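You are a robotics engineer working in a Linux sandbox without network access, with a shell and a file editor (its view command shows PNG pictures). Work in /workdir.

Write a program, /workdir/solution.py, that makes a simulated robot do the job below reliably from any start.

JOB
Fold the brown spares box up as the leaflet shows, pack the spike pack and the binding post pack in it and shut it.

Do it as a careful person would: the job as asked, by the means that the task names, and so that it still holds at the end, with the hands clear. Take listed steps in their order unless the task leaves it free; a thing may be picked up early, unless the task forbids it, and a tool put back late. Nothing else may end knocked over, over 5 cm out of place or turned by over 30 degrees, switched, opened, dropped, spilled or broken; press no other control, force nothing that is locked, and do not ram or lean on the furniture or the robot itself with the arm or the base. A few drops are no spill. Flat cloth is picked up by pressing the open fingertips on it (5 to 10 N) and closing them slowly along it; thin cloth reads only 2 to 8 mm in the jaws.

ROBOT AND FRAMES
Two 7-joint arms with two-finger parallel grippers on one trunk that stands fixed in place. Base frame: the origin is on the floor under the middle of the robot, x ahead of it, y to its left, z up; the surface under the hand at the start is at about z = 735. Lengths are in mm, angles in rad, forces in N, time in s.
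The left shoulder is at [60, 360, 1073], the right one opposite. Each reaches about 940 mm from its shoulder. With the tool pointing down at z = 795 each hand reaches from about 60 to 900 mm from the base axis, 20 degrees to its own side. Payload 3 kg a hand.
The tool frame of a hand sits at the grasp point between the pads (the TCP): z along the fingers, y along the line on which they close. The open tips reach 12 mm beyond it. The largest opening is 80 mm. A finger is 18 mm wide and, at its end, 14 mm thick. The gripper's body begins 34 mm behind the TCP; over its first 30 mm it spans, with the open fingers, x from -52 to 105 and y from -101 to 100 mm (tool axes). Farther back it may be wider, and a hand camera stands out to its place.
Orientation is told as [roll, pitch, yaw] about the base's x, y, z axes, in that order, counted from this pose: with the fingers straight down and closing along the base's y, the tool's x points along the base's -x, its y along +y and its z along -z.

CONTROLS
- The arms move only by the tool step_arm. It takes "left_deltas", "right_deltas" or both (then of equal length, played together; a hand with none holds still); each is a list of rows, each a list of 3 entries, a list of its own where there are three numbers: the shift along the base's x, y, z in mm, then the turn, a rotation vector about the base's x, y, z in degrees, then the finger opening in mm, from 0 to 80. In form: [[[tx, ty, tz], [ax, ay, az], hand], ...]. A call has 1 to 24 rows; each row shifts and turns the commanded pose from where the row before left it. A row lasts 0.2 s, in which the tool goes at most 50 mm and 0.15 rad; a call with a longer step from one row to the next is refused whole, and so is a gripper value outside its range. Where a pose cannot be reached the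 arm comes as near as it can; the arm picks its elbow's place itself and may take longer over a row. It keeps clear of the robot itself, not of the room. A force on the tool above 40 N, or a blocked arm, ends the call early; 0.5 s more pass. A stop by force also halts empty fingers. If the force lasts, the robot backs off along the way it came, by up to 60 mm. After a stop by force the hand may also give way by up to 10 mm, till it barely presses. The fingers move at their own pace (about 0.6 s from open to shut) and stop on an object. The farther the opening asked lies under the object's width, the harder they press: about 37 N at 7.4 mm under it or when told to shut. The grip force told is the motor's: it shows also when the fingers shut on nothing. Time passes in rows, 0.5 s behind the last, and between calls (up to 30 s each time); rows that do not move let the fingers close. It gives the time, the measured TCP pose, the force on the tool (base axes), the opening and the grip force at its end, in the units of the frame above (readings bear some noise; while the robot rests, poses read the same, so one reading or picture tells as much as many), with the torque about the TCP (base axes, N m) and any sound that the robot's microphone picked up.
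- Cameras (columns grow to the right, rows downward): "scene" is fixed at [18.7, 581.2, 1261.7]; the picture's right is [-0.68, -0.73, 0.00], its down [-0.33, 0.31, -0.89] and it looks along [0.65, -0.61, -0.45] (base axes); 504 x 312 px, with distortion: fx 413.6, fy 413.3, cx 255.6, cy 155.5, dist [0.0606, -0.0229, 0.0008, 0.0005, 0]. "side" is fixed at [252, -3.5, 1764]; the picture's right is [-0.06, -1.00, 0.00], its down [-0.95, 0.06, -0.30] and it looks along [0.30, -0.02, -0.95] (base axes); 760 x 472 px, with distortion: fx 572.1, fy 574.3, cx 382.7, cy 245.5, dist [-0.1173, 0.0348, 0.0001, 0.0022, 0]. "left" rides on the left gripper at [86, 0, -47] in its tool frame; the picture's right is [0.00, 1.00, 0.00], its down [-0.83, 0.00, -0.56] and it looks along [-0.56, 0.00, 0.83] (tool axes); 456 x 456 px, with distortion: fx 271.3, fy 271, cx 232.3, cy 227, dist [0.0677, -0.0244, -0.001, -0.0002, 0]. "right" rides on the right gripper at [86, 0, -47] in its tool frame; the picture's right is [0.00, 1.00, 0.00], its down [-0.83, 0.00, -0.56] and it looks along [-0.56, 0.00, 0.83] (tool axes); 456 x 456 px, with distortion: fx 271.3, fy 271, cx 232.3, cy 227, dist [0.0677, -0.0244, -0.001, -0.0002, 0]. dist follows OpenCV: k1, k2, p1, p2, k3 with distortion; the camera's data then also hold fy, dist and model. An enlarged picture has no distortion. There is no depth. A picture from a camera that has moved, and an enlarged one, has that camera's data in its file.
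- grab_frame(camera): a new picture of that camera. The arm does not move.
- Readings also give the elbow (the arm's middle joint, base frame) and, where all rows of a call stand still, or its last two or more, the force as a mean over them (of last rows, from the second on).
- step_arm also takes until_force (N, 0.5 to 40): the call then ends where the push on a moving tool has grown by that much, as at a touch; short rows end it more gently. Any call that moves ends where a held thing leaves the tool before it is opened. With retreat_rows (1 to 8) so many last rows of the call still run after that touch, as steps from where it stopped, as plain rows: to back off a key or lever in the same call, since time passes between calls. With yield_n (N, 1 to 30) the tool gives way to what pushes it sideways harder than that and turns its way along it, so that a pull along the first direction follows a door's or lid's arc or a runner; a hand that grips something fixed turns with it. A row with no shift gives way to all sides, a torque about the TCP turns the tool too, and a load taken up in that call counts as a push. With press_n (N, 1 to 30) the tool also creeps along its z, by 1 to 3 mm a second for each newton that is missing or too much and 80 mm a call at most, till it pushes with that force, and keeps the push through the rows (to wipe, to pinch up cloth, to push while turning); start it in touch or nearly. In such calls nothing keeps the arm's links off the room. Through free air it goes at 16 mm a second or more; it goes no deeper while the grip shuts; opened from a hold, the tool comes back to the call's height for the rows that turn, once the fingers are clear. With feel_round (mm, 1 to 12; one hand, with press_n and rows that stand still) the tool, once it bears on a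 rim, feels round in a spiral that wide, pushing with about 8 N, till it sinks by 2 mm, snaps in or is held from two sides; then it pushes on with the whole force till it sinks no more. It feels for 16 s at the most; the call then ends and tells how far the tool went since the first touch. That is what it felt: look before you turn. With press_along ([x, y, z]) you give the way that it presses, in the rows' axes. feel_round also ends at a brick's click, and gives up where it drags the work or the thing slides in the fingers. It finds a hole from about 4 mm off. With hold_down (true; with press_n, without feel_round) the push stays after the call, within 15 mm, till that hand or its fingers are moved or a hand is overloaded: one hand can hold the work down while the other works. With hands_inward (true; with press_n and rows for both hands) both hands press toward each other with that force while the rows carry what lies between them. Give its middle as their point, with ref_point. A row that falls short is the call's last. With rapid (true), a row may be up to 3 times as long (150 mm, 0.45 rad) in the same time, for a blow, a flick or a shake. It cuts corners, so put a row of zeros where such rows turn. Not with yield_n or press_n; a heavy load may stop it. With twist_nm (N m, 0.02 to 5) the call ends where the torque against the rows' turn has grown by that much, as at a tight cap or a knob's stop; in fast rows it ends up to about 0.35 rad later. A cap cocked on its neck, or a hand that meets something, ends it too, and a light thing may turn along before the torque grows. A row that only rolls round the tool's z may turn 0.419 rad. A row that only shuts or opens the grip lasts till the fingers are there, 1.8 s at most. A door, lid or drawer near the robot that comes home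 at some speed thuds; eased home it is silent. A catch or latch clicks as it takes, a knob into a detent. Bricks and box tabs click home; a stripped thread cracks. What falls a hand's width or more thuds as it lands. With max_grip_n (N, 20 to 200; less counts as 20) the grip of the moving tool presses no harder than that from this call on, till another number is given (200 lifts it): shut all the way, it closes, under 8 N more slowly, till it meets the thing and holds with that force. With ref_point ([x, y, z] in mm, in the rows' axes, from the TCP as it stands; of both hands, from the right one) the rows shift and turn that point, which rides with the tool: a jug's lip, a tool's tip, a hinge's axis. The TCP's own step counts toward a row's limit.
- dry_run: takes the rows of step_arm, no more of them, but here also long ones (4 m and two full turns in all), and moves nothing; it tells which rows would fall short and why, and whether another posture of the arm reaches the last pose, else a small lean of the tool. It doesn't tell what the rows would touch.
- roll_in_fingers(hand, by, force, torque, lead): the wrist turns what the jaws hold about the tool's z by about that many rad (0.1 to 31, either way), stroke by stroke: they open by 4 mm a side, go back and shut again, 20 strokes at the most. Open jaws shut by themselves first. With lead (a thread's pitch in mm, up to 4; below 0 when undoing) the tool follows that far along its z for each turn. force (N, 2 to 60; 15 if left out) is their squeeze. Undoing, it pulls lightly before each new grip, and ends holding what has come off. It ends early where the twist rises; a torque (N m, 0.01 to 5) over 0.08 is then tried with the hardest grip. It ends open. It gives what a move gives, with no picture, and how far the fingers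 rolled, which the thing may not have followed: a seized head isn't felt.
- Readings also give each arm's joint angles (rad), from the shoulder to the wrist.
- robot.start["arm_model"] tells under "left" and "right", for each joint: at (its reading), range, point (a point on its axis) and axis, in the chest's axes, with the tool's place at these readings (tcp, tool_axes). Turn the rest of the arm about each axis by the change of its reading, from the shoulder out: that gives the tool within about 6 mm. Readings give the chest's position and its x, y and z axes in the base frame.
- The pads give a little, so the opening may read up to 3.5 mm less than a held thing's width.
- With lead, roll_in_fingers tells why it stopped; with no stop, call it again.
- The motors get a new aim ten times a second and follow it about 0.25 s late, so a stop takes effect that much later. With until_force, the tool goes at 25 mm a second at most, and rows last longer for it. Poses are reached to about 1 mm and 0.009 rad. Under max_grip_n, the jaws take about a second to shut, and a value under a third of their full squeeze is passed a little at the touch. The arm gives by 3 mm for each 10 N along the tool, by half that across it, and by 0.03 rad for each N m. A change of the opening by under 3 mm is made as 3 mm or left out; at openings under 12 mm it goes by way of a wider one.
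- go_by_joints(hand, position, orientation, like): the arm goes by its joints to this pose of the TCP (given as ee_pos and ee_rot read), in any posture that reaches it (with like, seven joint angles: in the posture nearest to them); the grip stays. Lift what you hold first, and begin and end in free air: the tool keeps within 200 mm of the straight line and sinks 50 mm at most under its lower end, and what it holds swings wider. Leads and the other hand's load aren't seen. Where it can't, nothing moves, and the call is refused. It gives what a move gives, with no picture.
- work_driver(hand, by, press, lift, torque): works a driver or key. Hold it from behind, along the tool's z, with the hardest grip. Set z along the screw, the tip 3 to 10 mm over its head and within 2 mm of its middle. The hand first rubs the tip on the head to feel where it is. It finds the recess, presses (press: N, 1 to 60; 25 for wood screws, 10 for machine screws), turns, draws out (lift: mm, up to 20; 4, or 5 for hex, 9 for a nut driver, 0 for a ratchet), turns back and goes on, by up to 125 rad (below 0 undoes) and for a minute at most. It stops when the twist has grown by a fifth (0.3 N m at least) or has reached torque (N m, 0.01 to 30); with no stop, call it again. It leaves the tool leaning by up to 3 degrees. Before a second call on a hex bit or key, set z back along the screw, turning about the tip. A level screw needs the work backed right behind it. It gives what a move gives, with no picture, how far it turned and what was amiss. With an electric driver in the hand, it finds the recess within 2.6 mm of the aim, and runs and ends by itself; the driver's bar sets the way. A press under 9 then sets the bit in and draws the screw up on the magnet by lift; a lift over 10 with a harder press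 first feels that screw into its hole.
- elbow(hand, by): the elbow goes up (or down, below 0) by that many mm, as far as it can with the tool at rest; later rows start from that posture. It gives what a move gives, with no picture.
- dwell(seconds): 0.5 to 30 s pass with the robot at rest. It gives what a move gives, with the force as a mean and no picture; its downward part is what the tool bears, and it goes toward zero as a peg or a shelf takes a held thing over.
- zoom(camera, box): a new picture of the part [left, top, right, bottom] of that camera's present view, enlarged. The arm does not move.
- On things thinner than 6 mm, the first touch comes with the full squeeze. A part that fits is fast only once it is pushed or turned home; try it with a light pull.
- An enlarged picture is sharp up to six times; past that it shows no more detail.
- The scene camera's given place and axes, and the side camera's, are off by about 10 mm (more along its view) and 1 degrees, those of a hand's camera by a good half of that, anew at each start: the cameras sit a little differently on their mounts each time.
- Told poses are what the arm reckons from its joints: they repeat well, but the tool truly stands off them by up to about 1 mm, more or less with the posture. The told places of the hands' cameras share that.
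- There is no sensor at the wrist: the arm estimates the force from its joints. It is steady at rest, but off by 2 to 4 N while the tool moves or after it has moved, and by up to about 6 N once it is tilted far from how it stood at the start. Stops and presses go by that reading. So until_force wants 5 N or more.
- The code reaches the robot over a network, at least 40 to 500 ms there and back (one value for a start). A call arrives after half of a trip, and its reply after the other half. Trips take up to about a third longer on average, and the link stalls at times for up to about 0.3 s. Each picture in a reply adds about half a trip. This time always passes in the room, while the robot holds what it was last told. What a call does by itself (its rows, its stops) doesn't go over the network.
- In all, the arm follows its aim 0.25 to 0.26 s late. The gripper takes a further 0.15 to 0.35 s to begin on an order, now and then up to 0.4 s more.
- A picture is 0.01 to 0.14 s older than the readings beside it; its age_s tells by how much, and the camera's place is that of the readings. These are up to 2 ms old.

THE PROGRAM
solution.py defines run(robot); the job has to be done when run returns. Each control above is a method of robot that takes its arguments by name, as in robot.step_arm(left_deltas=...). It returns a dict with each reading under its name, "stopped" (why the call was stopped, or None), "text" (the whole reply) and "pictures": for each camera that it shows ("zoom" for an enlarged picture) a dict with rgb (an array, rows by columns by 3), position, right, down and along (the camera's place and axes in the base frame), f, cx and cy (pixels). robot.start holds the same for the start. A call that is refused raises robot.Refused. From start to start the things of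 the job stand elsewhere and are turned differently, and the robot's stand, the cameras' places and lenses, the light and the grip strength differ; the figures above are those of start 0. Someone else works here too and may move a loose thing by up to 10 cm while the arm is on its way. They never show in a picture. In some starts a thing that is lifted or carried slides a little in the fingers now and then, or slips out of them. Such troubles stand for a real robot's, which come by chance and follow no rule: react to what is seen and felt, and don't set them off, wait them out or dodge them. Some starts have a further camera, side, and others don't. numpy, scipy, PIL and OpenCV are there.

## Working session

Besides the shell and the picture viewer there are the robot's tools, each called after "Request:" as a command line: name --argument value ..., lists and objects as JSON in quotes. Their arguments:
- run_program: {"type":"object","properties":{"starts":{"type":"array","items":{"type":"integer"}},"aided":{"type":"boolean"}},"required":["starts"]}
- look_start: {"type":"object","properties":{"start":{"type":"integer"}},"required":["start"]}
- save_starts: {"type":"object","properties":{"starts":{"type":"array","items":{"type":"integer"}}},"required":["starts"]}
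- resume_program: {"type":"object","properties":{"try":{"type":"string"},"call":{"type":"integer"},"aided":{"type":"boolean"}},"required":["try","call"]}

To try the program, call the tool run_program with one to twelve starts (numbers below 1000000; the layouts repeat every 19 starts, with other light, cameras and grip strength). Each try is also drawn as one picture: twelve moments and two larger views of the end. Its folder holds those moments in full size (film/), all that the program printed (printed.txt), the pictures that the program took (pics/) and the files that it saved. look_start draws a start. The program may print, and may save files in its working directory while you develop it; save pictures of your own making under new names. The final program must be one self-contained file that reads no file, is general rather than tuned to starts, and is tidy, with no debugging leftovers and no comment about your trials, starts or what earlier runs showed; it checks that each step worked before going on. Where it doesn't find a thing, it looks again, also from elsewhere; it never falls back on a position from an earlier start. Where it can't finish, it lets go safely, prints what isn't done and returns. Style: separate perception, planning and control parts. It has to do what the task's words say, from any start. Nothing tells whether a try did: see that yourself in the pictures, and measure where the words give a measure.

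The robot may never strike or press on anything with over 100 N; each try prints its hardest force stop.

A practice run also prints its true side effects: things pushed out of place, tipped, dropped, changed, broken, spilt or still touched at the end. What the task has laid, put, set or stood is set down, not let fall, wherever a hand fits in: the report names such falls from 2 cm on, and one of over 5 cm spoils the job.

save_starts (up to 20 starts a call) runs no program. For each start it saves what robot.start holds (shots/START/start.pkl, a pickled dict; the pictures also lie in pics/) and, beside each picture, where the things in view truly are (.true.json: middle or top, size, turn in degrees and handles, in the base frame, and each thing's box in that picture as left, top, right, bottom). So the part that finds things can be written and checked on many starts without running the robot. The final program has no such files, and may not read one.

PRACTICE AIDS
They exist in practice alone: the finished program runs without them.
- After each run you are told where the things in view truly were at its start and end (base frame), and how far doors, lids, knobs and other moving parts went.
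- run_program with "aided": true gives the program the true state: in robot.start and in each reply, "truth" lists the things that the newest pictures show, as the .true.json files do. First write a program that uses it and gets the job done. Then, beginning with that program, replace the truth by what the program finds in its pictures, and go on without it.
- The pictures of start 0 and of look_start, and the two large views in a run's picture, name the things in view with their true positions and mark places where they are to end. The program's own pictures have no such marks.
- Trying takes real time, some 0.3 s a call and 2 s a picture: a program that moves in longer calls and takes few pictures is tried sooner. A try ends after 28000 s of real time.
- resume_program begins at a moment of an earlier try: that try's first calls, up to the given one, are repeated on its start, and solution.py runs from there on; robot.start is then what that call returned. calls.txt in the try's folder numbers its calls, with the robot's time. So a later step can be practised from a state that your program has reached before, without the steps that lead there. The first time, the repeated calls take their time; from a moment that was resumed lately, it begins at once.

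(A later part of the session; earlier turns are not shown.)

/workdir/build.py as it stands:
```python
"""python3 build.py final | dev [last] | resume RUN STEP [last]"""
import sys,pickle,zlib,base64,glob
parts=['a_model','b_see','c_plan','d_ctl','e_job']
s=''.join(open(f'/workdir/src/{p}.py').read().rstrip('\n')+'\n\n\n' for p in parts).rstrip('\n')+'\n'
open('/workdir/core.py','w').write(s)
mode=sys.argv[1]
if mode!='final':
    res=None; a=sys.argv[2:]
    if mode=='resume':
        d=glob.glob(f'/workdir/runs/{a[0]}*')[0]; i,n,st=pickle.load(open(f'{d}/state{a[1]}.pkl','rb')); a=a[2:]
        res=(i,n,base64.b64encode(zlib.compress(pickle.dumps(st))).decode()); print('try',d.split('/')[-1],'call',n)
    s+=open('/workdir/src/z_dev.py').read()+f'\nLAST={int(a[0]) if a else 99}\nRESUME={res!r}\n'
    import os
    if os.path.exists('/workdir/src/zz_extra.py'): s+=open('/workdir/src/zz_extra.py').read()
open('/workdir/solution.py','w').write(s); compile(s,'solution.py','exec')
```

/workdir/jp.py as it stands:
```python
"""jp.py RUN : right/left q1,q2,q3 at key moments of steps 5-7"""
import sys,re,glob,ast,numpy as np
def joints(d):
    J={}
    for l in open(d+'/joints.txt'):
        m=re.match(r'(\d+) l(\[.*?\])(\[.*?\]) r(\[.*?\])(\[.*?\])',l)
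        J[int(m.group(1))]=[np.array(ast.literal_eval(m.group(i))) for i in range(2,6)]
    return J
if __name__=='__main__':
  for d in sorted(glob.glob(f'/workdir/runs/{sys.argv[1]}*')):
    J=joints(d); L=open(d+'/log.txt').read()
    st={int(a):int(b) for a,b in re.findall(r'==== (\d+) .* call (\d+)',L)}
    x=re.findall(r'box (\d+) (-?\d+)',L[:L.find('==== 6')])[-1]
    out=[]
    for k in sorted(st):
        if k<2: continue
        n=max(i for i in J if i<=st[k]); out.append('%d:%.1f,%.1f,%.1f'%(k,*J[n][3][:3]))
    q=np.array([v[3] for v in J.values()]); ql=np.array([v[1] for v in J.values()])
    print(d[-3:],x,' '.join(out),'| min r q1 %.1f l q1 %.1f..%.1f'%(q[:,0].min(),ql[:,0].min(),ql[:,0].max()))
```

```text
truly, at the end (base frame, mm): brown spares box middle [588.0, -38.0, 736.0], turned 178.0 degrees; spike pack middle [620.0, -20.0, 749.0], turned 88.0 degrees; brown spares box inside top [588.0, -40.0, 738.0], turned 178.0 degrees; binding post pack middle [557.0, -69.0, 749.0], turned -92.0 degrees; brown spares box right front ear middle [528.0, 47.0, 762.0], turned to 89.6 degrees (shut 90.0, open 0.0); brown spares box wall top middle [591.0, 46.0, 788.0], turned to 85.1 degrees (shut 90.0, open 0.0); brown spares box right side middle [497.0, -35.0, 762.0], turned to 89.9 degrees (shut 90.0, open 0.0); brown spares box right lid wing middle [504.0, -40.0, 765.0], turned to 98.2 degrees (shut 90.0, open 0.0); brown spares box front wall middle [591.0, 49.0, 762.0], turned to 89.5 degrees (shut 90.0, open 0.0); brown spares box inner wall middle [590.0, 42.0, 763.0], turned to 94.1 degrees (shut 90.0, open 0.0); brown spares box lid flap middle [590.0, 37.0, 761.0], turned to 85.5 degrees (shut 90.0, open 0.0); brown spares box lid middle [588.0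, -45.0, 785.0], turned to 94.3 degrees (shut 90.0, open 0.0); brown spares box left front ear middle [653.0, 44.0, 762.0], turned to 89.6 degrees (shut 90.0, open 0.0); brown spares box right back ear middle [523.0, -119.0, 762.0], turned to 89.5 degrees (shut 90.0, open 0.0); brown spares box back wall middle [586.0, -126.0, 762.0], turned to 87.7 degrees (shut 90.0, open 0.0); brown spares box left lid wing middle [674.0, -45.0, 765.0], turned to 92.6 degrees (shut 90.0, open 0.0)
truly, parts that move: brown spares box back wall turns from 90 (shut) to 0 (open) degrees: -0 at the start, -0.8 to 91.3 on the way, 87.7 at the end; brown spares box right back ear turns from 90 (shut) to 0 (open) degrees: 0 at the start, -70.1 to 151.5 on the way, 89.5 at the end; brown spares box right side turns from 90 (shut) to 0 (open) degrees: 0 at the start, 0 to 159.8 on the way, 89.9 at the end; brown spares box lid turns from 90 (shut) to 0 (open) degrees: 0 at the start, -2.1 to 94.3 on the way, 94.3 at the end; brown spares box right lid wing turns from 90 (shut) to 0 (open) degrees: 0 at the start, 0 to 172 on the way, 98.2 at the end; brown spares box left back ear turns from 90 (shut) to 0 (open) degrees: 0 at the start, -61.6 to 150.9 on the way, 89.5 at the end; brown spares box left side turns from 90 (shut) to 0 (open) degrees: 0 at the start, 0 to 157.6 on the way, 89.9 at the end; brown spares box front wall turns from 90 (shut) to 0 (open) degrees: -0 at the start, -0.2 to 90.6 on the way, 89.5 at the end
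folding the flap: stopped in row 4 (left hand): the force on the tool passed its limit at 40 N (the readings are from after the stop); the commanded pose is now the measured one
The box is folded up, packed and shut.

start 408: the program ran to its end; ended at 1066 s after 483 calls; force stops 0; side effects: none; picture: runs/089_start408/film.png
truly, at the start (base frame, mm): brown spares box middle [495.0, -193.0, 736.0], turned -169.0 degrees; spike pack middle [636.0, 62.0, 746.0], turned -97.0 degrees; brown spares box inside top [496.0, -195.0, 738.0], turned -169.0 degrees; binding post pack middle [552.0, 175.0, 746.0], turned 32.0 degrees; brown spares box back wall middle [516.0, -304.0, 736.0], turned to -0.0 degrees (shut 90.0, open 0.0); brown spares box left side middle [611.0, -172.0, 736.0], turned to 0.0 degrees (shut 90.0, open 0.0); brown spares box left back ear middle [631.0, -282.0, 736.0], turned to 0.0 degrees (shut 90.0, open 0.0); brown spares box right side middle [380.0, -215.0, 736.0], turned to 0.0 degrees (shut 90.0, open 0.0); brown spares box right back ear middle [401.0, -325.0, 736.0], turned to 0.0 degrees (shut 90.0, open 0.0); brown spares box lid middle [536.0, -409.0, 736.0], turned to 0.0 degrees (shut 90.0, open 0.0); brown spares box front wall middle [475.0, -83.0, 736.0], turned to -0.0 degrees (shut 90.0, open 0.0); brown spares box left lid wing middle [641.0, -393.0, 736.0], turned to 0.0 degrees (shut 90.0, open 0.0); brown spares box wall top middle [470.0, -55.0, 736.0], turned to -0.0 degrees (shut 90.0, open 0.0); brown spares box left front ear middle [590.0, -61.0, 736.0], turned to -0.0 degrees (shut 90.0, open 0.0); leaflet middle [861.0, 0.0, 868.0], turned 90.0 degrees; brown spares box right lid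 wing middle [431.0, -432.0, 736.0], turned to 0.0 degrees (shut 90.0, open 0.0)
truly, at the end (base frame, mm): brown spares box middle [547.0, -198.0, 736.0], turned -179.0 degrees; spike pack middle [635.0, 80.0, 746.0], turned 0.0 degrees; brown spares box inside top [547.0, -200.0, 738.0], turned -179.0 degrees; binding post pack middle [552.0, 175.0, 746.0], turned 32.0 degrees; brown spares box inner wall middle [545.0, -71.0, 807.0], turned to 7.6 degrees (shut 90.0, open 0.0); brown spares box wall top middle [545.0, -79.0, 780.0], turned to 16.7 degrees (shut 90.0, open 0.0); brown spares box front wall middle [546.0, -96.0, 757.0], turned to 51.2 degrees (shut 90.0, open 0.0); brown spares box right front ear middle [483.0, -115.0, 762.0], turned to 87.1 degrees (shut 90.0, open 0.0); brown spares box left front ear middle [610.0, -112.0, 764.0], turned to 85.1 degrees (shut 90.0, open 0.0); brown spares box lid middle [550.0, -418.0, 737.0], turned to -0.0 degrees (shut 90.0, open 0.0); brown spares box lid flap middle [551.0, -520.0, 736.0], turned to -0.0 degrees (shut 90.0, open 0.0); brown spares box right lid wing middle [443.0, -422.0, 737.0], turned to 0.1 degrees (shut 90.0, open 0.0); brown spares box left lid wing middle [657.0, -420.0, 737.0], turned to 0.0 degrees (shut 90.0, open 0.0); brown spares box right side middle [455.0, -200.0, 762.0], turned to 89.7 degrees (shut 90.0, open 0.0); brown spares box back wall middle [548.0, -311.0, 736.0], turned to 0.0 degrees (shut 90.0, open 0.0); brown spares box left side middle [640.0, -197.0, 762.0], turned to 86.8 degrees (shut 90.0, open 0.0)
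truly, parts that move: brown spares box back wall turns from 90 (shut) to 0 (open) degrees: -0 at the start, -0.8 to 0.2 on the way, 0 at the end; brown spares box left side turns from 90 (shut) to 0 (open) degrees: 0 at the start, 0 to 159.7 on the way, 86.8 at the end; brown spares box left back ear turns from 90 (shut) to 0 (open) degrees: 0 at the start, -69.5 to 151.3 on the way, 89.5 at the end; brown spares box right side turns from 90 (shut) to 0 (open) degrees: 0 at the start, 0 to 159.7 on the way, 89.7 at the end; brown spares box right back ear turns from 90 (shut) to 0 (open) degrees: 0 at the start, -69.9 to 148.5 on the way, 87.9 at the end; brown spares box lid turns from 90 (shut) to 0 (open) degrees: 0 at the start, -0.1 to 0.4 on the way, -0 at the end; brown spares box front wall turns from 90 (shut) to 0 (open) degrees: -0 at the start, -0.1 to 90.5 on the way, 51.2 at the end; brown spares box left lid wing turns from 90 (shut) to 0 (open) degrees: 0 at the start, 0 to 0 on the way, 0 at the end
locking the front wall: the arm does not get there
locking the front wall: the arm does not get there
locking the front wall: the arm does not get there
locking the front wall: the arm does not get there
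locking the front wall: the arm does not get there
locking the front wall: the arm does not get there
locking the front wall: the arm does not get there
locking the front wall: the arm does not get there
locking the front wall: the arm does not get there
locking the front wall: the arm does not get there
locking the front wall: the arm does not get there
Stopped: locking the front wall: no success in 12 tries. Not done: roll the front wall over and lock its tabs; fold the back wall up; fold the flap and the wings; set the tray on its floor; pack the two packs; shut the lid

start 409: the program ran to its end; ended at 939 s after 436 calls; force stops 0; side effects: none; picture: runs/089_start409/film.png
truly, at the start (base frame, mm): brown spares box middle [515.0, -132.0, 736.0], turned -168.0 degrees; spike pack middle [601.0, 86.0, 746.0], turned 172.0 degrees; brown spares box inside top [515.0, -134.0, 738.0], turned -168.0 degrees; binding post pack middle [544.0, 173.0, 746.0], turned -165.0 degrees; brown spares box back wall middle [537.0, -242.0, 736.0], turned to -0.0 degrees (shut 90.0, open 0.0); brown spares box right back ear middle [422.0, -265.0, 736.0], turned to 0.0 degrees (shut 90.0, open 0.0); brown spares box right side middle [400.0, -156.0, 736.0], turned to 0.0 degrees (shut 90.0, open 0.0); brown spares box left back ear middle [652.0, -218.0, 736.0], turned to 0.0 degrees (shut 90.0, open 0.0); brown spares box lid middle [558.0, -347.0, 736.0], turned to 0.0 degrees (shut 90.0, open 0.0); brown spares box left side middle [629.0, -109.0, 736.0], turned to 0.0 degrees (shut 90.0, open 0.0); brown spares box right lid wing middle [455.0, -372.0, 736.0], turned to 0.0 degrees (shut 90.0, open 0.0); brown spares box front wall middle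 [492.0, -22.0, 736.0], turned to -0.0 degrees (shut 90.0, open 0.0); brown spares box left lid wing middle [664.0, -329.0, 736.0], turned to 0.0 degrees (shut 90.0, open 0.0); brown spares box right front ear middle [377.0, -45.0, 736.0], turned to -0.0 degrees (shut 90.0, open 0.0); brown spares box wall top middle [486.0, 6.0, 736.0], turned to -0.0 degrees (shut 90.0, open 0.0); brown spares box left front ear middle [607.0, 2.0, 736.0], turned to -0.0 degrees (shut 90.0, open 0.0)
truly, at the end (base frame, mm): brown spares box middle [543.0, -103.0, 736.0], turned 179.0 degrees; spike pack middle [575.0, -84.0, 749.0], turned 89.0 degrees; brown spares box inside top [543.0, -104.0, 738.0], turned 179.0 degrees; binding post pack middle [512.0, -135.0, 749.0], turned 90.0 degrees; brown spares box right front ear middle [482.0, -18.0, 762.0], turned to 89.6 degrees (shut 90.0, open 0.0); brown spares box wall top middle [545.0, -19.0, 788.0], turned to 87.4 degrees (shut 90.0, open 0.0); brown spares box right side middle [452.0, -101.0, 762.0], turned to 89.7 degrees (shut 90.0, open 0.0); brown spares box right lid wing middle [457.0, -106.0, 764.0], turned to 93.1 degrees (shut 90.0, open 0.0); brown spares box front wall middle [545.0, -16.0, 762.0], turned to 89.4 degrees (shut 90.0, open 0.0); brown spares box inner wall middle [545.0, -23.0, 763.0], turned to 91.8 degrees (shut 90.0, open 0.0); brown spares box lid flap middle [544.0, -28.0, 760.0], turned to 85.1 degrees (shut 90.0, open 0.0); brown spares box lid middle [543.0, -110.0, 784.0], turned to 94.6 degrees (shut 90.0, open 0.0); brown spares box left front ear middle [607.0, -20.0, 762.0], turned to 89.6 degrees (shut 90.0, open 0.0); brown spares box back wall middle [542.0, -190.0, 762.0],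 turned to 87.7 degrees (shut 90.0, open 0.0); brown spares box left lid wing middle [628.0, -109.0, 764.0], turned to 94.9 degrees (shut 90.0, open 0.0); brown spares box left side middle [635.0, -104.0, 762.0], turned to 89.9 degrees (shut 90.0, open 0.0)
truly, parts that move: brown spares box back wall turns from 90 (shut) to 0 (open) degrees: -0 at the start, -1 to 91.2 on the way, 87.7 at the end; brown spares box right back ear turns from 90 (shut) to 0 (open) degrees: 0 at the start, -70.4 to 150 on the way, 89.5 at the end; brown spares box right side turns from 90 (shut) to 0 (open) degrees: 0 at the start, 0 to 159.9 on the way, 89.7 at the end; brown spares box left back ear turns from 90 (shut) to 0 (open) degrees: 0 at the start, -67.3 to 149.4 on the way, 89.5 at the end; brown spares box lid turns from 90 (shut) to 0 (open) degrees: 0 at the start, -1.2 to 94.6 on the way, 94.6 at the end; brown spares box left side turns from 90 (shut) to 0 (open) degrees: 0 at the start, 0 to 159.3 on the way, 89.9 at the end; brown spares box right lid wing turns from 90 (shut) to 0 (open) degrees: 0 at the start, 0 to 165.4 on the way, 93.1 at the end; brown spares box front wall turns from 90 (shut) to 0 (open) degrees: -0 at the start, -0.2 to 90.6 on the way, 89.4 at the end
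The box is folded up, packed and shut.

start 410: the program ran to its end; ended at 800 s after 392 calls; force stops 0; side effects: none; picture: runs/089_start410/film.png
truly, at the start (base frame, mm): brown spares box middle [625.0, -142.0, 736.0], turned 165.0 degrees; spike pack middle [806.0, 79.0, 746.0], turned 94.0 degrees; brown spares box inside top [625.0, -143.0, 738.0], turned 165.0 degrees; binding post pack middle [793.0, 228.0, 746.0], turned 111.0 degrees; brown spares box right back ear middle [483.0, -220.0, 736.0], turned to 0.0 degrees (shut 90.0, open 0.0); brown spares box back wall middle [596.0, -250.0, 736.0], turned to -0.0 degrees (shut 90.0, open 0.0); brown spares box right lid wing middle [465.0, -330.0, 736.0], turned to 0.0 degrees (shut 90.0, open 0.0); brown spares box lid middle [569.0, -354.0, 736.0], turned to 0.0 degrees (shut 90.0, open 0.0); brown spares box right side middle [512.0, -112.0, 736.0], turned to 0.0 degrees (shut 90.0, open 0.0); brown spares box left back ear middle [710.0, -280.0, 736.0], turned to 0.0 degrees (shut 90.0, open 0.0); brown spares box lid flap middle [543.0, -453.0, 736.0], turned to 0.0 degrees (shut 90.0, open 0.0); brown spares box left lid wing middle [672.0, -384.0, 736.0], turned to 0.0 degrees (shut 90.0, open 0.0); oak diffuser block middle [630.0, 475.0, 780.0], turned -90.0 degrees; brown spares box left side middle [738.0, -172.0, 736.0], turned to 0.0 degrees (shut 90.0, open 0.0); brown spares box right front ear middle [540.0, -3.0, 736.0], turned to -0.0 degrees (shut 90.0, open 0.0); brown spares box front wall middle [654.0, -33.0, 736.0], turned to -0.0 degrees (shut 90.0, open 0.0)
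truly, at the end (base frame, mm): brown spares box middle [587.0, -54.0, 736.0], turned 178.0 degrees; spike pack middle [620.0, -34.0, 749.0], turned 89.0 degrees; brown spares box inside top [587.0, -55.0, 738.0], turned 178.0 degrees; binding post pack middle [556.0, -85.0, 749.0], turned 89.0 degrees; brown spares box right front ear middle [527.0, 31.0, 762.0], turned to 89.6 degrees (shut 90.0, open 0.0); brown spares box wall top middle [589.0, 30.0, 788.0], turned to 85.3 degrees (shut 90.0, open 0.0); brown spares box right side middle [495.0, -51.0, 762.0], turned to 90.2 degrees (shut 90.0, open 0.0); brown spares box right lid wing middle [501.0, -56.0, 764.0], turned to 92.5 degrees (shut 90.0, open 0.0); brown spares box front wall middle [589.0, 33.0, 762.0], turned to 89.5 degrees (shut 90.0, open 0.0); brown spares box inner wall middle [589.0, 26.0, 763.0], turned to 93.9 degrees (shut 90.0, open 0.0); brown spares box lid flap middle [589.0, 22.0, 760.0], turned to 85.1 degrees (shut 90.0, open 0.0); brown spares box lid middle [587.0, -61.0, 784.0], turned to 94.6 degrees (shut 90.0, open 0.0); brown spares box left front ear middle [651.0, 28.0, 762.0], turned to 89.6 degrees (shut 90.0, open 0.0); brown spares box right back ear middle [522.0, -135.0, 762.0], turned to 89.5 degrees (shut 90.0, open 0.0); brown spares box back wall middle [585.0, -141.0, 762.0], turned to 87.7 degrees (shut 90.0, open 0.0); brown spares box left lid wing middle [672.0, -60.0, 764.0], turned to 95.4 degrees (shut 90.0, open 0.0)
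truly, parts that move: brown spares box right back ear turns from 90 (shut) to 0 (open) degrees: 0 at the start, -72.2 to 147 on the way, 89.5 at the end; brown spares box back wall turns from 90 (shut) to 0 (open) degrees: -0 at the start, -0.6 to 91.2 on the way, 87.7 at the end; brown spares box right lid wing turns from 90 (shut) to 0 (open) degrees: 0 at the start, 0 to 163.6 on the way, 92.5 at the end; brown spares box lid turns from 90 (shut) to 0 (open) degrees: 0 at the start, -1.1 to 94.6 on the way, 94.6 at the end; brown spares box right side turns from 90 (shut) to 0 (open) degrees: 0 at the start, -0.1 to 160.4 on the way, 90.2 at the end; brown spares box left back ear turns from 90 (shut) to 0 (open) degrees: 0 at the start, -54.7 to 150.4 on the way, 89.5 at the end; brown spares box lid flap turns from 90 (shut) to 0 (open) degrees: 0 at the start, 0 to 115.2 on the way, 85.1 at the end; brown spares box left lid wing turns from 90 (shut) to 0 (open) degrees: 0 at the start, 0 to 164.6 on the way, 95.4 at the end
The box is folded up, packed and shut.

start 414: the program ran to its end; ended at 959 s after 412 calls; force stops 0; side effects: none; picture: runs/089_start414/film.png
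truly, at the start (base frame, mm): brown spares box middle [550.0, -196.0, 736.0], turned 175.0 degrees; spike pack middle [649.0, 53.0, 746.0], turned -62.0 degrees; brown spares box inside top [550.0, -198.0, 738.0], turned 175.0 degrees; binding post pack middle [498.0, 145.0, 746.0], turned -2.0 degrees; brown spares box left back ear middle [656.0, -318.0, 736.0], turned to 0.0 degrees (shut 90.0, open 0.0); brown spares box back wall middle [539.0, -308.0, 736.0], turned to -0.0 degrees (shut 90.0, open 0.0); brown spares box left lid wing middle [635.0, -428.0, 736.0], turned to 0.0 degrees (shut 90.0, open 0.0); brown spares box lid middle [529.0, -414.0, 736.0], turned to 0.0 degrees (shut 90.0, open 0.0); leaflet middle [818.0, -463.0, 868.0], turned -89.0 degrees; brown spares box left side middle [667.0, -207.0, 736.0], turned to 0.0 degrees (shut 90.0, open 0.0); brown spares box lid flap middle [520.0, -516.0, 736.0], turned to 0.0 degrees (shut 90.0, open 0.0); brown spares box right lid wing middle [423.0, -408.0, 736.0], turned to 0.0 degrees (shut 90.0, open 0.0); brown spares box right back ear middle [423.0, -296.0, 736.0], turned to 0.0 degrees (shut 90.0, open 0.0); brown spares box right side middle [433.0, -185.0, 736.0], turned to 0.0 degrees (shut 90.0, open 0.0); cherry diffuser block middle [605.0, 395.0, 775.0], turned -86.0 degrees; oak diffuser block middle [480.0, 395.0, 760.0], turned -85.0 degrees
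truly, at the end (base frame, mm): brown spares box middle [510.0, -114.0, 736.0], turned 179.0 degrees; spike pack middle [542.0, -96.0, 749.0], turned -92.0 degrees; brown spares box inside top [509.0, -116.0, 738.0], turned 179.0 degrees; binding post pack middle [477.0, -146.0, 749.0], turned -91.0 degrees; brown spares box right front ear middle [450.0, -29.0, 762.0], turned to 89.6 degrees (shut 90.0, open 0.0); brown spares box wall top middle [512.0, -30.0, 788.0], turned to 85.8 degrees (shut 90.0, open 0.0); brown spares box right side middle [418.0, -112.0, 762.0], turned to 90.3 degrees (shut 90.0, open 0.0); brown spares box right lid wing middle [423.0, -116.0, 764.0], turned to 91.5 degrees (shut 90.0, open 0.0); brown spares box front wall middle [512.0, -27.0, 762.0], turned to 89.5 degrees (shut 90.0, open 0.0); brown spares box inner wall middle [512.0, -34.0, 763.0], turned to 93.5 degrees (shut 90.0, open 0.0); brown spares box lid flap middle [511.0, -39.0, 760.0], turned to 85.0 degrees (shut 90.0, open 0.0); brown spares box lid middle [509.0, -121.0, 784.0], turned to 94.6 degrees (shut 90.0, open 0.0); brown spares box left front ear middle [574.0, -32.0, 762.0], turned to 89.6 degrees (shut 90.0, open 0.0); brown spares box right back ear middle [445.0, -196.0, 762.0], turned to 89.5 degrees (shut 90.0, open 0.0); brown spares box back wall middle [507.0, -201.0, 762.0], turned to 87.7 degrees (shut 90.0, open 0.0); brown spares box left lid wing middle [596.0, -121.0, 764.0], turned to 92.2 degrees (shut 90.0, open 0.0)
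truly, parts that move: brown spares box left back ear turns from 90 (shut) to 0 (open) degrees: 0 at the start, -70.3 to 150.1 on the way, 89.5 at the end; brown spares box back wall turns from 90 (shut) to 0 (open) degrees: -0 at the start, -0.7 to 91.3 on the way, 87.7 at the end; brown spares box left lid wing turns from 90 (shut) to 0 (open) degrees: 0 at the start, 0 to 163.7 on the way, 92.2 at the end; brown spares box lid turns from 90 (shut) to 0 (open) degrees: 0 at the start, -1.1 to 94.6 on the way, 94.6 at the end; brown spares box left side turns from 90 (shut) to 0 (open) degrees: 0 at the start, 0 to 160 on the way, 90 at the end; brown spares box lid flap turns from 90 (shut) to 0 (open) degrees: 0 at the start, 0 to 111.9 on the way, 85 at the end; brown spares box right lid wing turns from 90 (shut) to 0 (open) degrees: 0 at the start, 0 to 162.2 on the way, 91.5 at the end; brown spares box right back ear turns from 90 (shut) to 0 (open) degrees: 0 at the start, -70.5 to 150.2 on the way, 89.5 at the end
The box is folded up, packed and shut.
```

```bash
cd /workdir && cp solution.py final_089.py && ls runs/089_start408 && wc -l runs/089_start408/calls.txt && sed -n 130,215p runs/089_start408/calls.txt | cut -c1-200; cat ctx.py lg.py fw.py
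```

```text
calls.txt
film
film.png
pics
printed.txt
solution.py
483 runs/089_start408/calls.txt
130 302.9 s step_arm
131 305.9 s step_arm
132 309.8 s step_arm
133 311.5 s step_arm
134 320.4 s dwell
135 322.5 s step_arm
136 325.7 s step_arm
137 327.0 s step_arm
138 329.1 s step_arm
139 329.6 s grab_frame
140 331.8 s step_arm
141 332.3 s grab_frame
142 334.3 s step_arm
143 336.6 s step_arm
144 339.6 s step_arm
145 341.5 s step_arm
146 343.3 s step_arm
147 343.8 s grab_frame
148 346.0 s step_arm
149 350.3 s step_arm
150 353.3 s step_arm
151 357.3 s step_arm
152 359.2 s step_arm
153 368.3 s dwell
154 370.3 s step_arm
155 373.5 s step_arm
156 374.9 s step_arm
157 377.1 s step_arm
158 377.6 s grab_frame
159 379.8 s step_arm
160 380.3 s grab_frame
161 382.6 s step_arm
162 386.9 s step_arm
163 389.8 s step_arm
164 394.5 s step_arm
165 396.3 s step_arm
166 405.2 s dwell
167 407.2 s step_arm
168 410.6 s step_arm
169 412.0 s step_arm
170 413.6 s step_arm
171 414.1 s grab_frame
172 416.9 s step_arm
173 418.6 s step_arm
174 420.4 s step_arm
175 420.9 s grab_frame
176 423.0 s step_arm
177 424.6 s step_arm
178 427.1 s step_arm
179 430.0 s step_arm
180 431.8 s step_arm
181 435.1 s step_arm
182 435.6 s grab_frame
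183 437.8 s step_arm
184 439.9 s step_arm
185 441.5 s step_arm
186 447.8 s step_arm
187 451.9 s step_arm
188 454.2 s step_arm
189 456.2 s step_arm
190 458.0 s step_arm
191 460.4 s step_arm
192 466.2 s step_arm
193 472.3 s step_arm
194 475.8 s step_arm
195 482.8 s dwell
196 485.5 s step_arm
197 487.3 s step_arm
198 487.8 s grab_frame
199 491.6 s step_arm
200 492.1 s grab_frame
201 495.9 s step_arm
202 496.3 s grab_frame
203 498.7 s step_arm
204 500.9 s step_arm
205 502.5 s step_arm
206 508.7 s step_arm
207 512.9 s step_arm
208 515.2 s step_arm
209 517.2 s step_arm
210 519.5 s step_arm
211 521.8 s step_arm
212 527.6 s step_arm
213 533.0 s step_arm
214 535.2 s step_arm
215 536.6 s step_arm
import sys,re,glob
# python3 ctx.py run pattern before after keep
d=glob.glob(f'/workdir/runs/{sys.argv[1]}')[0]; L=open(d+'/log.txt').read().split('\n'); b,a=int(sys.argv[3]),int(sys.argv[4]); keep=sys.argv[5].split(',')
for i,l in enumerate(L):
    if re.search(sys.argv[2],l):
        for ln in L[max(i-b,0):i+a+1]:
            ln=re.sub(r' (FS|NS|FF|NF|FB|NB|FW|WT|IW|BW|LID|FL|FWG|NWG)[=~]?-?\d+(/-?\d+)?',lambda m:m.group(0) if m.group(1) in keep else '',ln.strip())
            print(ln.replace('the force on the tool passed its limit at','').replace('(the readings are from after the stop)','').replace('; the commanded pose is now the measured one','').replace(' | box',' |')[:140])
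        print(); 
        if len(sys.argv)<=6: break
import sys,re,glob
d=glob.glob(f'/workdir/runs/{sys.argv[1]}*')[0]; a,b=int(sys.argv[2]),int(sys.argv[3]); drop=(sys.argv[4] if len(sys.argv)>4 else 'FS,NS,FF,NF,FB,NB,FW,WT,IW').split(',')
n=0
for l in open(d+'/log.txt'):
    m=re.match(r'\s*\[(\d+)\]',l)
    if m: n=int(m.group(1))
    if a<=n<=b:
        for k in drop: l=re.sub(r' '+k+r'[=~]?-?\d+(/-?\d+)?\b','',l)
        print(l.strip().replace('hz-0.5','')[:170])
import sys,re,glob,numpy as np
from jp import joints
from fb2 import rd
for d in sorted(sum([glob.glob(f'/workdir/runs/{a}*') for a in sys.argv[1:]],[])):
    J=joints(d); X=rd(d); L=open(d+'/log.txt').read(); i=L.find('==== 4'); ls=L[i:].split('\n')
    for k,l in enumerate(ls):
        m=re.match(r'\s*\[(\d+)\] \d+s L\((\S+?),(\S+?),(\S+?)\).*FW=(\d+) WT=(\d+).*box (\S+) (\S+) (\S+)',l)
        if m and int(m[5])>=88 and int(m[6])>30:
            n=int(m[1]); x=X[n]
            print(d[-12:-9],d[-3:],'!!' if '!!' in ls[k+1] else '  ','box',m[7],m[8],m[9],'L-R',np.round(np.array(x['left_ee_pos'])-x['right_ee_pos']),'Lel',J[n][0].round(),'Lq',J[n][1].round(1)[[0,2,4,6]],'Rel',J[n][2].round()[:2],'Rq',J[n][3].round(1)[[4,5,6]]); break
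```

View /workdir/runs/089_start408/film.png

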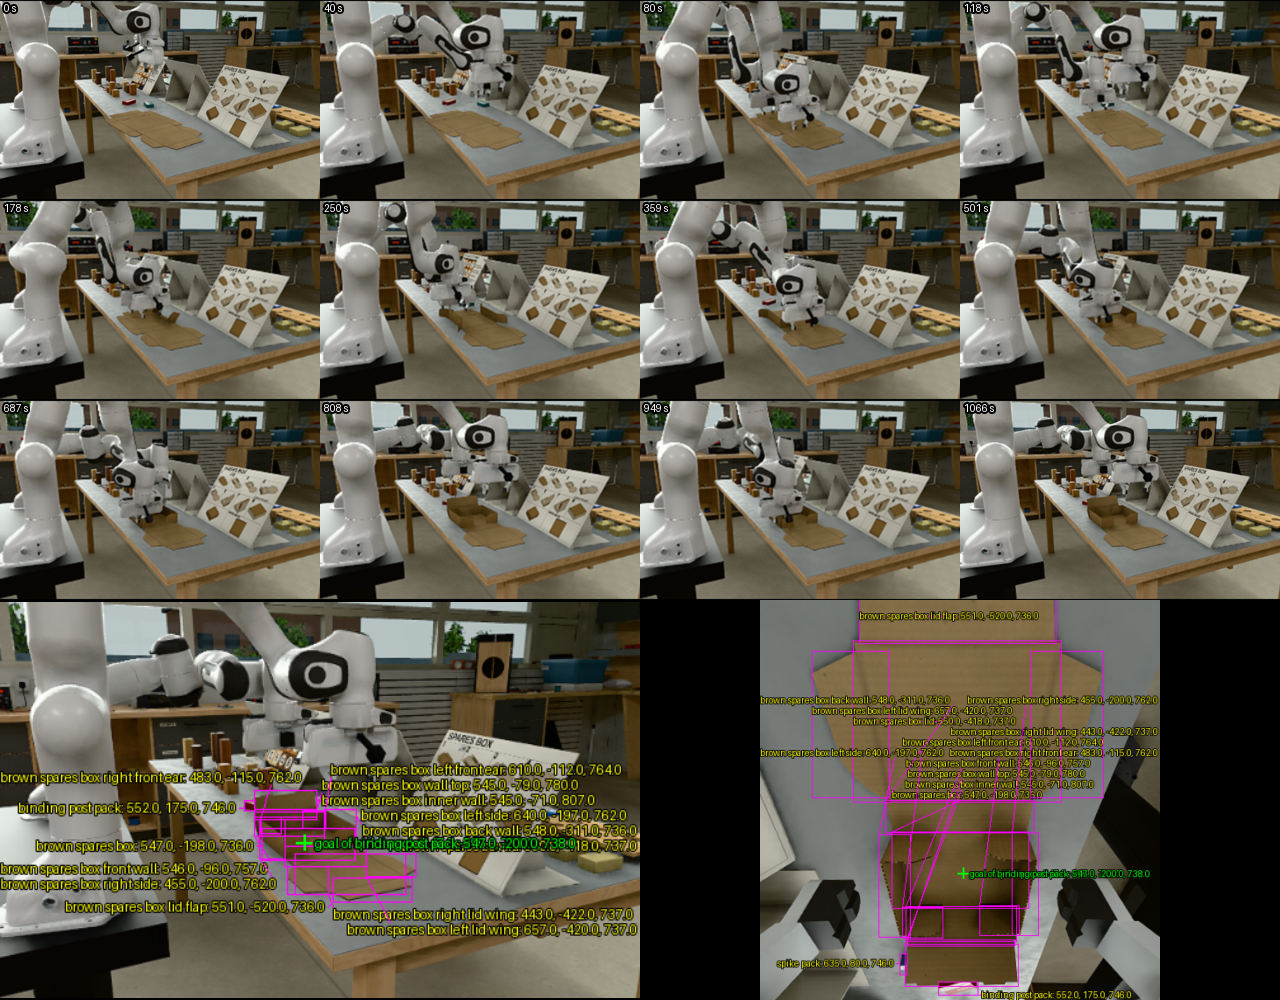

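```bash
cd /workdir && for s in 271 290 309; do python3 ctx.py 088_start$s "does not get there" 7 12 FW,WT,IW; done; python3 fw.py 088
```

```text
[225] 477s L(1,83,62.5) F0,1,-1 w2 g0 | FW=90 WT=80 IW=99 | 508 -203 3.6
[226] 480s L(0,83,53.4) F1,1,23 w0 g20 | FW=90 WT=88 IW=91 | 508 -203 3.6
[227] 483s L(0,82,53.2) F0,1,-0 w24 g0 | FW=89 WT=88 IW=91 | 508 -203 3.6
[228] 484s L(1,83,89.5) F1,-0,-1 w24 g0 | FW=89 WT=88 IW=91 | 508 -203 3.6
[229] 485s L(1,83,110.6) F-0,1,-1 w24 g0 | FW=89 WT=88 IW=91 | 508 -203 3.6
[230] 486s L(-0,96,124.2) F1,1,-1 w80 g0 | FW=89 WT=88 IW=91 | 508 -203 3.6
!! left hand out of reach, approached as far as the arm can: row 4 (row 4: the arm would meet the other arm; short by 7.0 mm and 0.122 rad)
PRINT locking the front wall: the arm does not get there
[231] 489s L(5,184,124.4) F1,0,-1 w80 g0 | FW=89 WT=88 IW=91 | 508 -203 3.6
[232] 491s R(-91,-57,28.0) F-0,-0,2 w27 g0 | FW=89 WT=88 IW=91 | 508 -203 3.7
[233] 492s R(-91,-57,90.7) F-0,-1,1 w27 g0 | FW=89 WT=88 IW=91 | 508 -203 3.7
[234] 493s R(-92,-57,109.8) F1,-2,1 w27 g0 | FW=89 WT=88 IW=91 | 508 -203 3.7
[235] 495s R(-92,-57,111.1) F0,-2,1 w51 g0 | FW=89 WT=88 IW=91 | 508 -203 3.7
[236] 496s R(-91,-57,111.8) F-0,-1,1 w51 g0 | FW=89 WT=88 IW=91 | 508 -203 3.7
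[237] 499s L(2,138,170.4) F0,2,-1 w80 g0 R(-3,-225,190.6) F0,-1,2 w80 g0 | FW=89 WT=88 IW=91 | 508 -203 3.7
[239] LOOK lr at 508 -202 3.7 err 0.3 0.9 -0.0 q 0.98 0.99 FW90/89 WT88/88 IW92/91
[239] end of step at 508 -202 3.7 err 0.3 0.9 -0.0 q
==== 5 fold the back wall up call 239
[240] 504s L(-33,677,272.7) F0,-0,-1 w80 g0 | FW~89 WT~88 IW~91 | 508 -203 3.7
[241] 509s L(-34,676,273.1) F0,1,-0 w80 g0 R(-3,-225,190.3) F0,0,2 w80 g0 | FW~89 WT~88 IW~91 | 508 -203 3.7

[214] 548s L(2,83,62.3) F1,0,1 w0 g16 | FW=90 WT=80 IW=100 | 505 -206 3.7
[215] 550s L(1,83,54.3) F2,-1,25 w0 g15 | FW=90 WT=89 IW=90 | 505 -206 3.7
[216] 553s L(1,83,54.7) F1,0,1 w24 g0 | FW=89 WT=89 IW=90 | 505 -206 3.9
[217] 555s L(1,83,90.1) F1,0,1 w24 g0 | FW=89 WT=89 IW=90 | 505 -206 3.9
[218] 556s L(1,83,110.0) F-0,0,1 w24 g0 | FW=89 WT=89 IW=90 | 505 -206 3.9
[219] 558s L(2,97,124.5) F-0,-0,1 w80 g0 | FW=89 WT=89 IW=90 | 505 -206 3.9
!! left hand out of reach, approached as far as the arm can: row 4 (row 4: the arm would meet the other arm; short by 7.0 mm and 0.14 rad)
PRINT locking the front wall: the arm does not get there
[220] 559s L(7,184,125.3) F0,-1,1 w80 g0 | FW=89 WT=89 IW=90 | 505 -206 3.9
[221] 561s L(7,184,125.2) F1,-0,1 w80 g0 | FW=89 WT=89 IW=90 | 505 -206 3.8
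[222] 563s R(-92,-56,26.4) F1,-0,2 w27 g0 | FW=89 WT=89 IW=90 | 505 -206 3.9
[223] 565s R(-92,-57,90.9) F0,-1,2 w27 g0 | FW=89 WT=89 IW=90 | 505 -206 3.9
[224] 566s R(-92,-57,110.7) F0,-1,1 w27 g0 | FW=89 WT=89 IW=90 | 505 -206 3.9
[225] 568s R(-92,-57,110.7) F0,-0,1 w51 g0 | FW=89 WT=89 IW=90 | 505 -206 3.9
[226] 571s L(3,140,170.2) F-1,1,0 w80 g0 R(-3,-225,190.8) F-1,-1,-0 w80 g0 | FW=89 WT=89 IW=90 | 505 -206 3.9
[228] LOOK lr at 505 -205 3.8 err 0.2 0.6 -0.1 q 1.00 1.00 FW90/89 WT88/89 IW92/90
[228] end of step at 505 -205 3.8 err 0.2 0.6 -0.1 q
==== 5 fold the back wall up call 228
[229] 577s L(-28,680,272.0) F1,-1,1 w80 g0 | FW~89 WT~89 IW~90 | 505 -206 3.9
[230] 583s L(-28,679,272.9) F-1,0,0 w80 g0 R(-3,-225,190.5) F0,-1,-1 w80 g0 | FW~89 WT~89 IW~90 | 505 -206 3.9

[227] 479s L(-1,82,62.1) F2,-1,-1 w0 g12 | FW=90 WT=80 IW=100 | 509 -204 3.1
[228] 482s L(-1,81,54.3) F-1,1,22 w0 g13 | FW=90 WT=87 IW=92 | 509 -204 3.1
[229] 485s L(-0,81,54.5) F1,-1,-0 w24 g0 | FW=89 WT=87 IW=92 | 509 -204 3.1
[230] 486s L(-1,81,90.0) F-0,-0,-2 w24 g0 | FW=89 WT=87 IW=92 | 509 -204 3.1
[231] 487s L(-1,81,110.7) F1,0,-2 w24 g0 | FW=89 WT=87 IW=92 | 509 -204 3.2
[232] 488s L(-1,95,124.5) F1,-2,-1 w80 g0 | FW=89 WT=87 IW=92 | 509 -204 3.2
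!! left hand out of reach, approached as far as the arm can: row 4 (row 4: the arm would meet the other arm; short by 7.0 mm and 0.122 rad)
PRINT locking the front wall: the arm does not get there
[233] 490s L(5,187,124.7) F-0,-1,-1 w80 g0 | FW=89 WT=87 IW=92 | 509 -204 3.2
[234] 491s L(5,188,124.6) F0,-1,-0 w80 g0 | FW=89 WT=87 IW=92 | 509 -204 3.2
[235] 493s R(-92,-54,27.6) F-0,1,1 w27 g0 | FW=89 WT=87 IW=92 | 509 -204 3.3
[236] 494s R(-92,-54,90.4) F-0,1,0 w27 g0 | FW=89 WT=87 IW=92 | 509 -204 3.3
[237] 495s R(-92,-54,110.2) F0,0,1 w27 g0 | FW=89 WT=87 IW=92 | 509 -204 3.3
[238] 498s R(-92,-54,110.3) F0,0,1 w51 g0 | FW=89 WT=87 IW=92 | 509 -204 3.3
[239] 498s R(-91,-54,111.5) F-0,1,1 w51 g0 | FW=89 WT=87 IW=92 | 509 -204 3.3
[240] 502s L(1,139,169.4) F-0,-0,-2 w80 g0 R(-4,-226,189.7) F-1,2,1 w80 g0 | FW=89 WT=87 IW=92 | 509 -204 3.4
[242] LOOK lr at 509 -202 3.4 err -0.2 1.7 -0.0 q 0.98 0.99 FW89/89 WT88/87 IW92/92
[242] end of step at 509 -202 3.4 err -0.2 1.7 -0.0 q
==== 5 fold the back wall up call 242
[243] 507s L(-39,678,273.6) F0,-1,-0 w80 g0 | FW~89 WT~87 IW~92 | 509 -204 3.5

088 269    box 553 -182 -6.0 L-R [137.  76.  40.] Lel [ 311.  185. 1187.] Lq [ 0.5  0.4 -0.4  1. ] Rel [ 254. -388.] Rq [ 0.5  0.1 -1.9]
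088 270    box 517 -233 -2.3 L-R [141.  72.  39.] Lel [ 321.  175. 1139.] Lq [ 0.5  0.7 -0.7  1.1] Rel [ 233. -424.] Rq [ 0.6  0.1 -2.1]
088 271    box 512 -207 1.1 L-R [135.  83.  38.] Lel [ 362.  241. 1106.] Lq [ 0.1  1.2 -1.3  1.4] Rel [ 230. -360.] Rq [ 1.   0.2 -2.4]
088 290    box 514 -218 -3.3 L-R [134.  81.  39.] Lel [ 362.  239. 1097.] Lq [ 0.1  1.2 -1.3  1.4] Rel [ 230. -362.] Rq [ 1.   0.2 -2.4]
088 304    box 600 -92 -2.9 L-R [136.  82.  39.] Lel [ 313.  210. 1214.] Lq [ 0.5  0.2 -0.2  0.8] Rel [ 286. -367.] Rq [ 0.1  0.1 -1.5]
088 308    box 522 -240 -5.4 L-R [138.  73.  40.] Lel [ 316.  170. 1144.] Lq [ 0.5  0.6 -0.6  1.1] Rel [ 233. -423.] Rq [ 0.5  0.1 -2. ]
088 309    box 512 -208 1.2 L-R [135.  80.  36.] Lel [ 366.  246. 1080.] Lq [ 0.1  1.3 -1.4  1.4] Rel [ 230. -358.] Rq [ 1.   0.2 -2.4]
088 310    box 599 -147 -6.2 L-R [137.  73.  38.] Lel [ 312.  180. 1178.] Lq [ 0.6  0.2 -0.2  0.8] Rel [ 271. -365.] Rq [ 0.5  0.2 -1.8]
088 312    box 593 -58 1.1 L-R [135.  81.  39.] Lel [ 315.  229. 1229.] Lq [ 0.4  0.2 -0.2  0.8] Rel [ 286. -338.] Rq [ 0.3  0.2 -1.6]
088 313    box 547 -199 -0.3 L-R [138.  76.  38.] Lel [ 358.  226. 1087.] Lq [ 0.2  1.2 -1.3  1.3] Rel [ 245. -372.] Rq [ 0.8  0.2 -2.2]
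```

View /workdir/runs/089_start405/film.png

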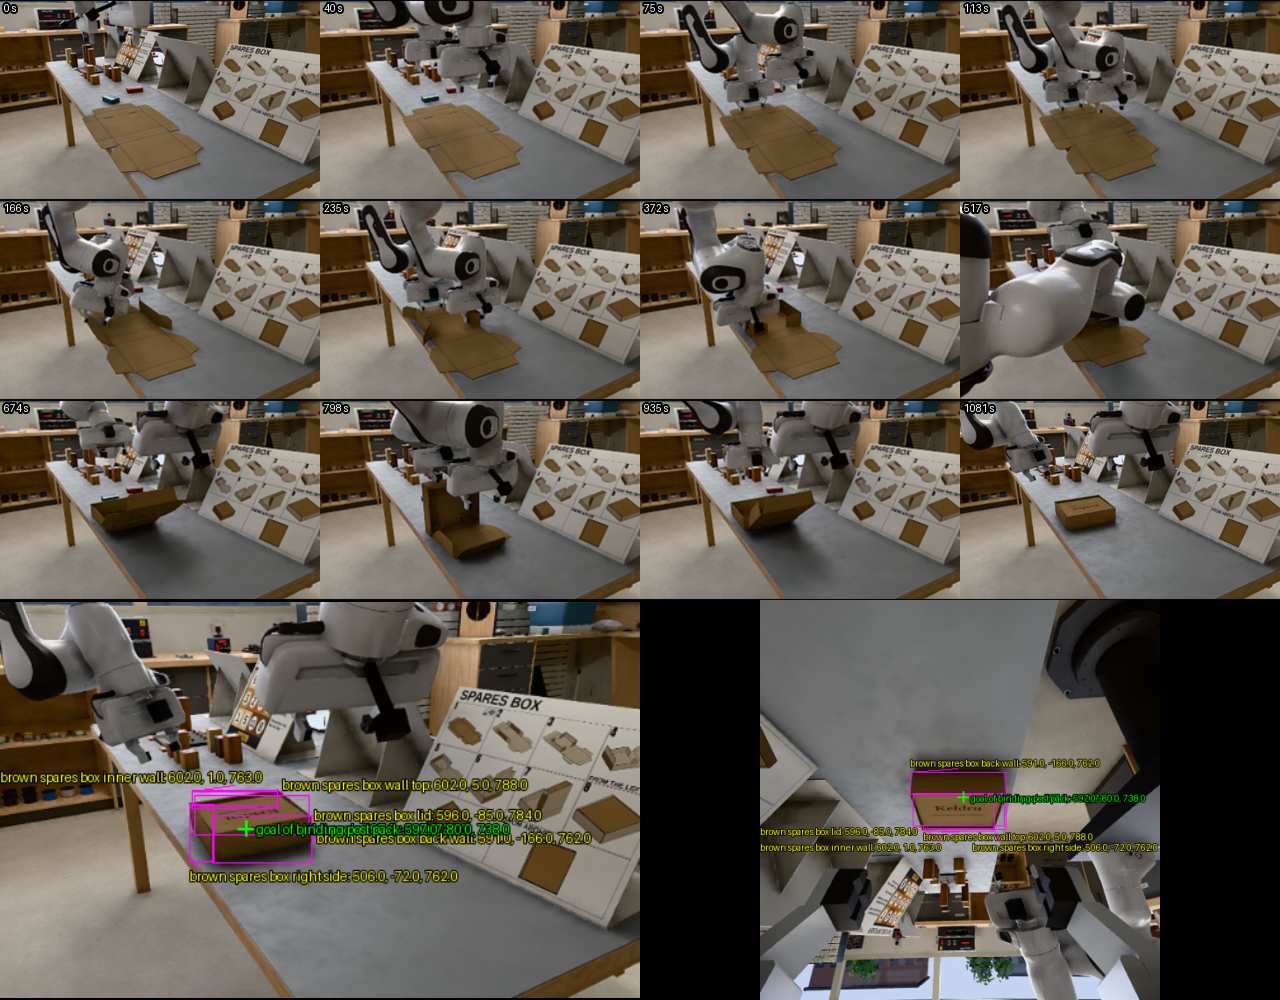

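```bash
cd /workdir && python3 build.py dev && nproc
```

```text
2
```

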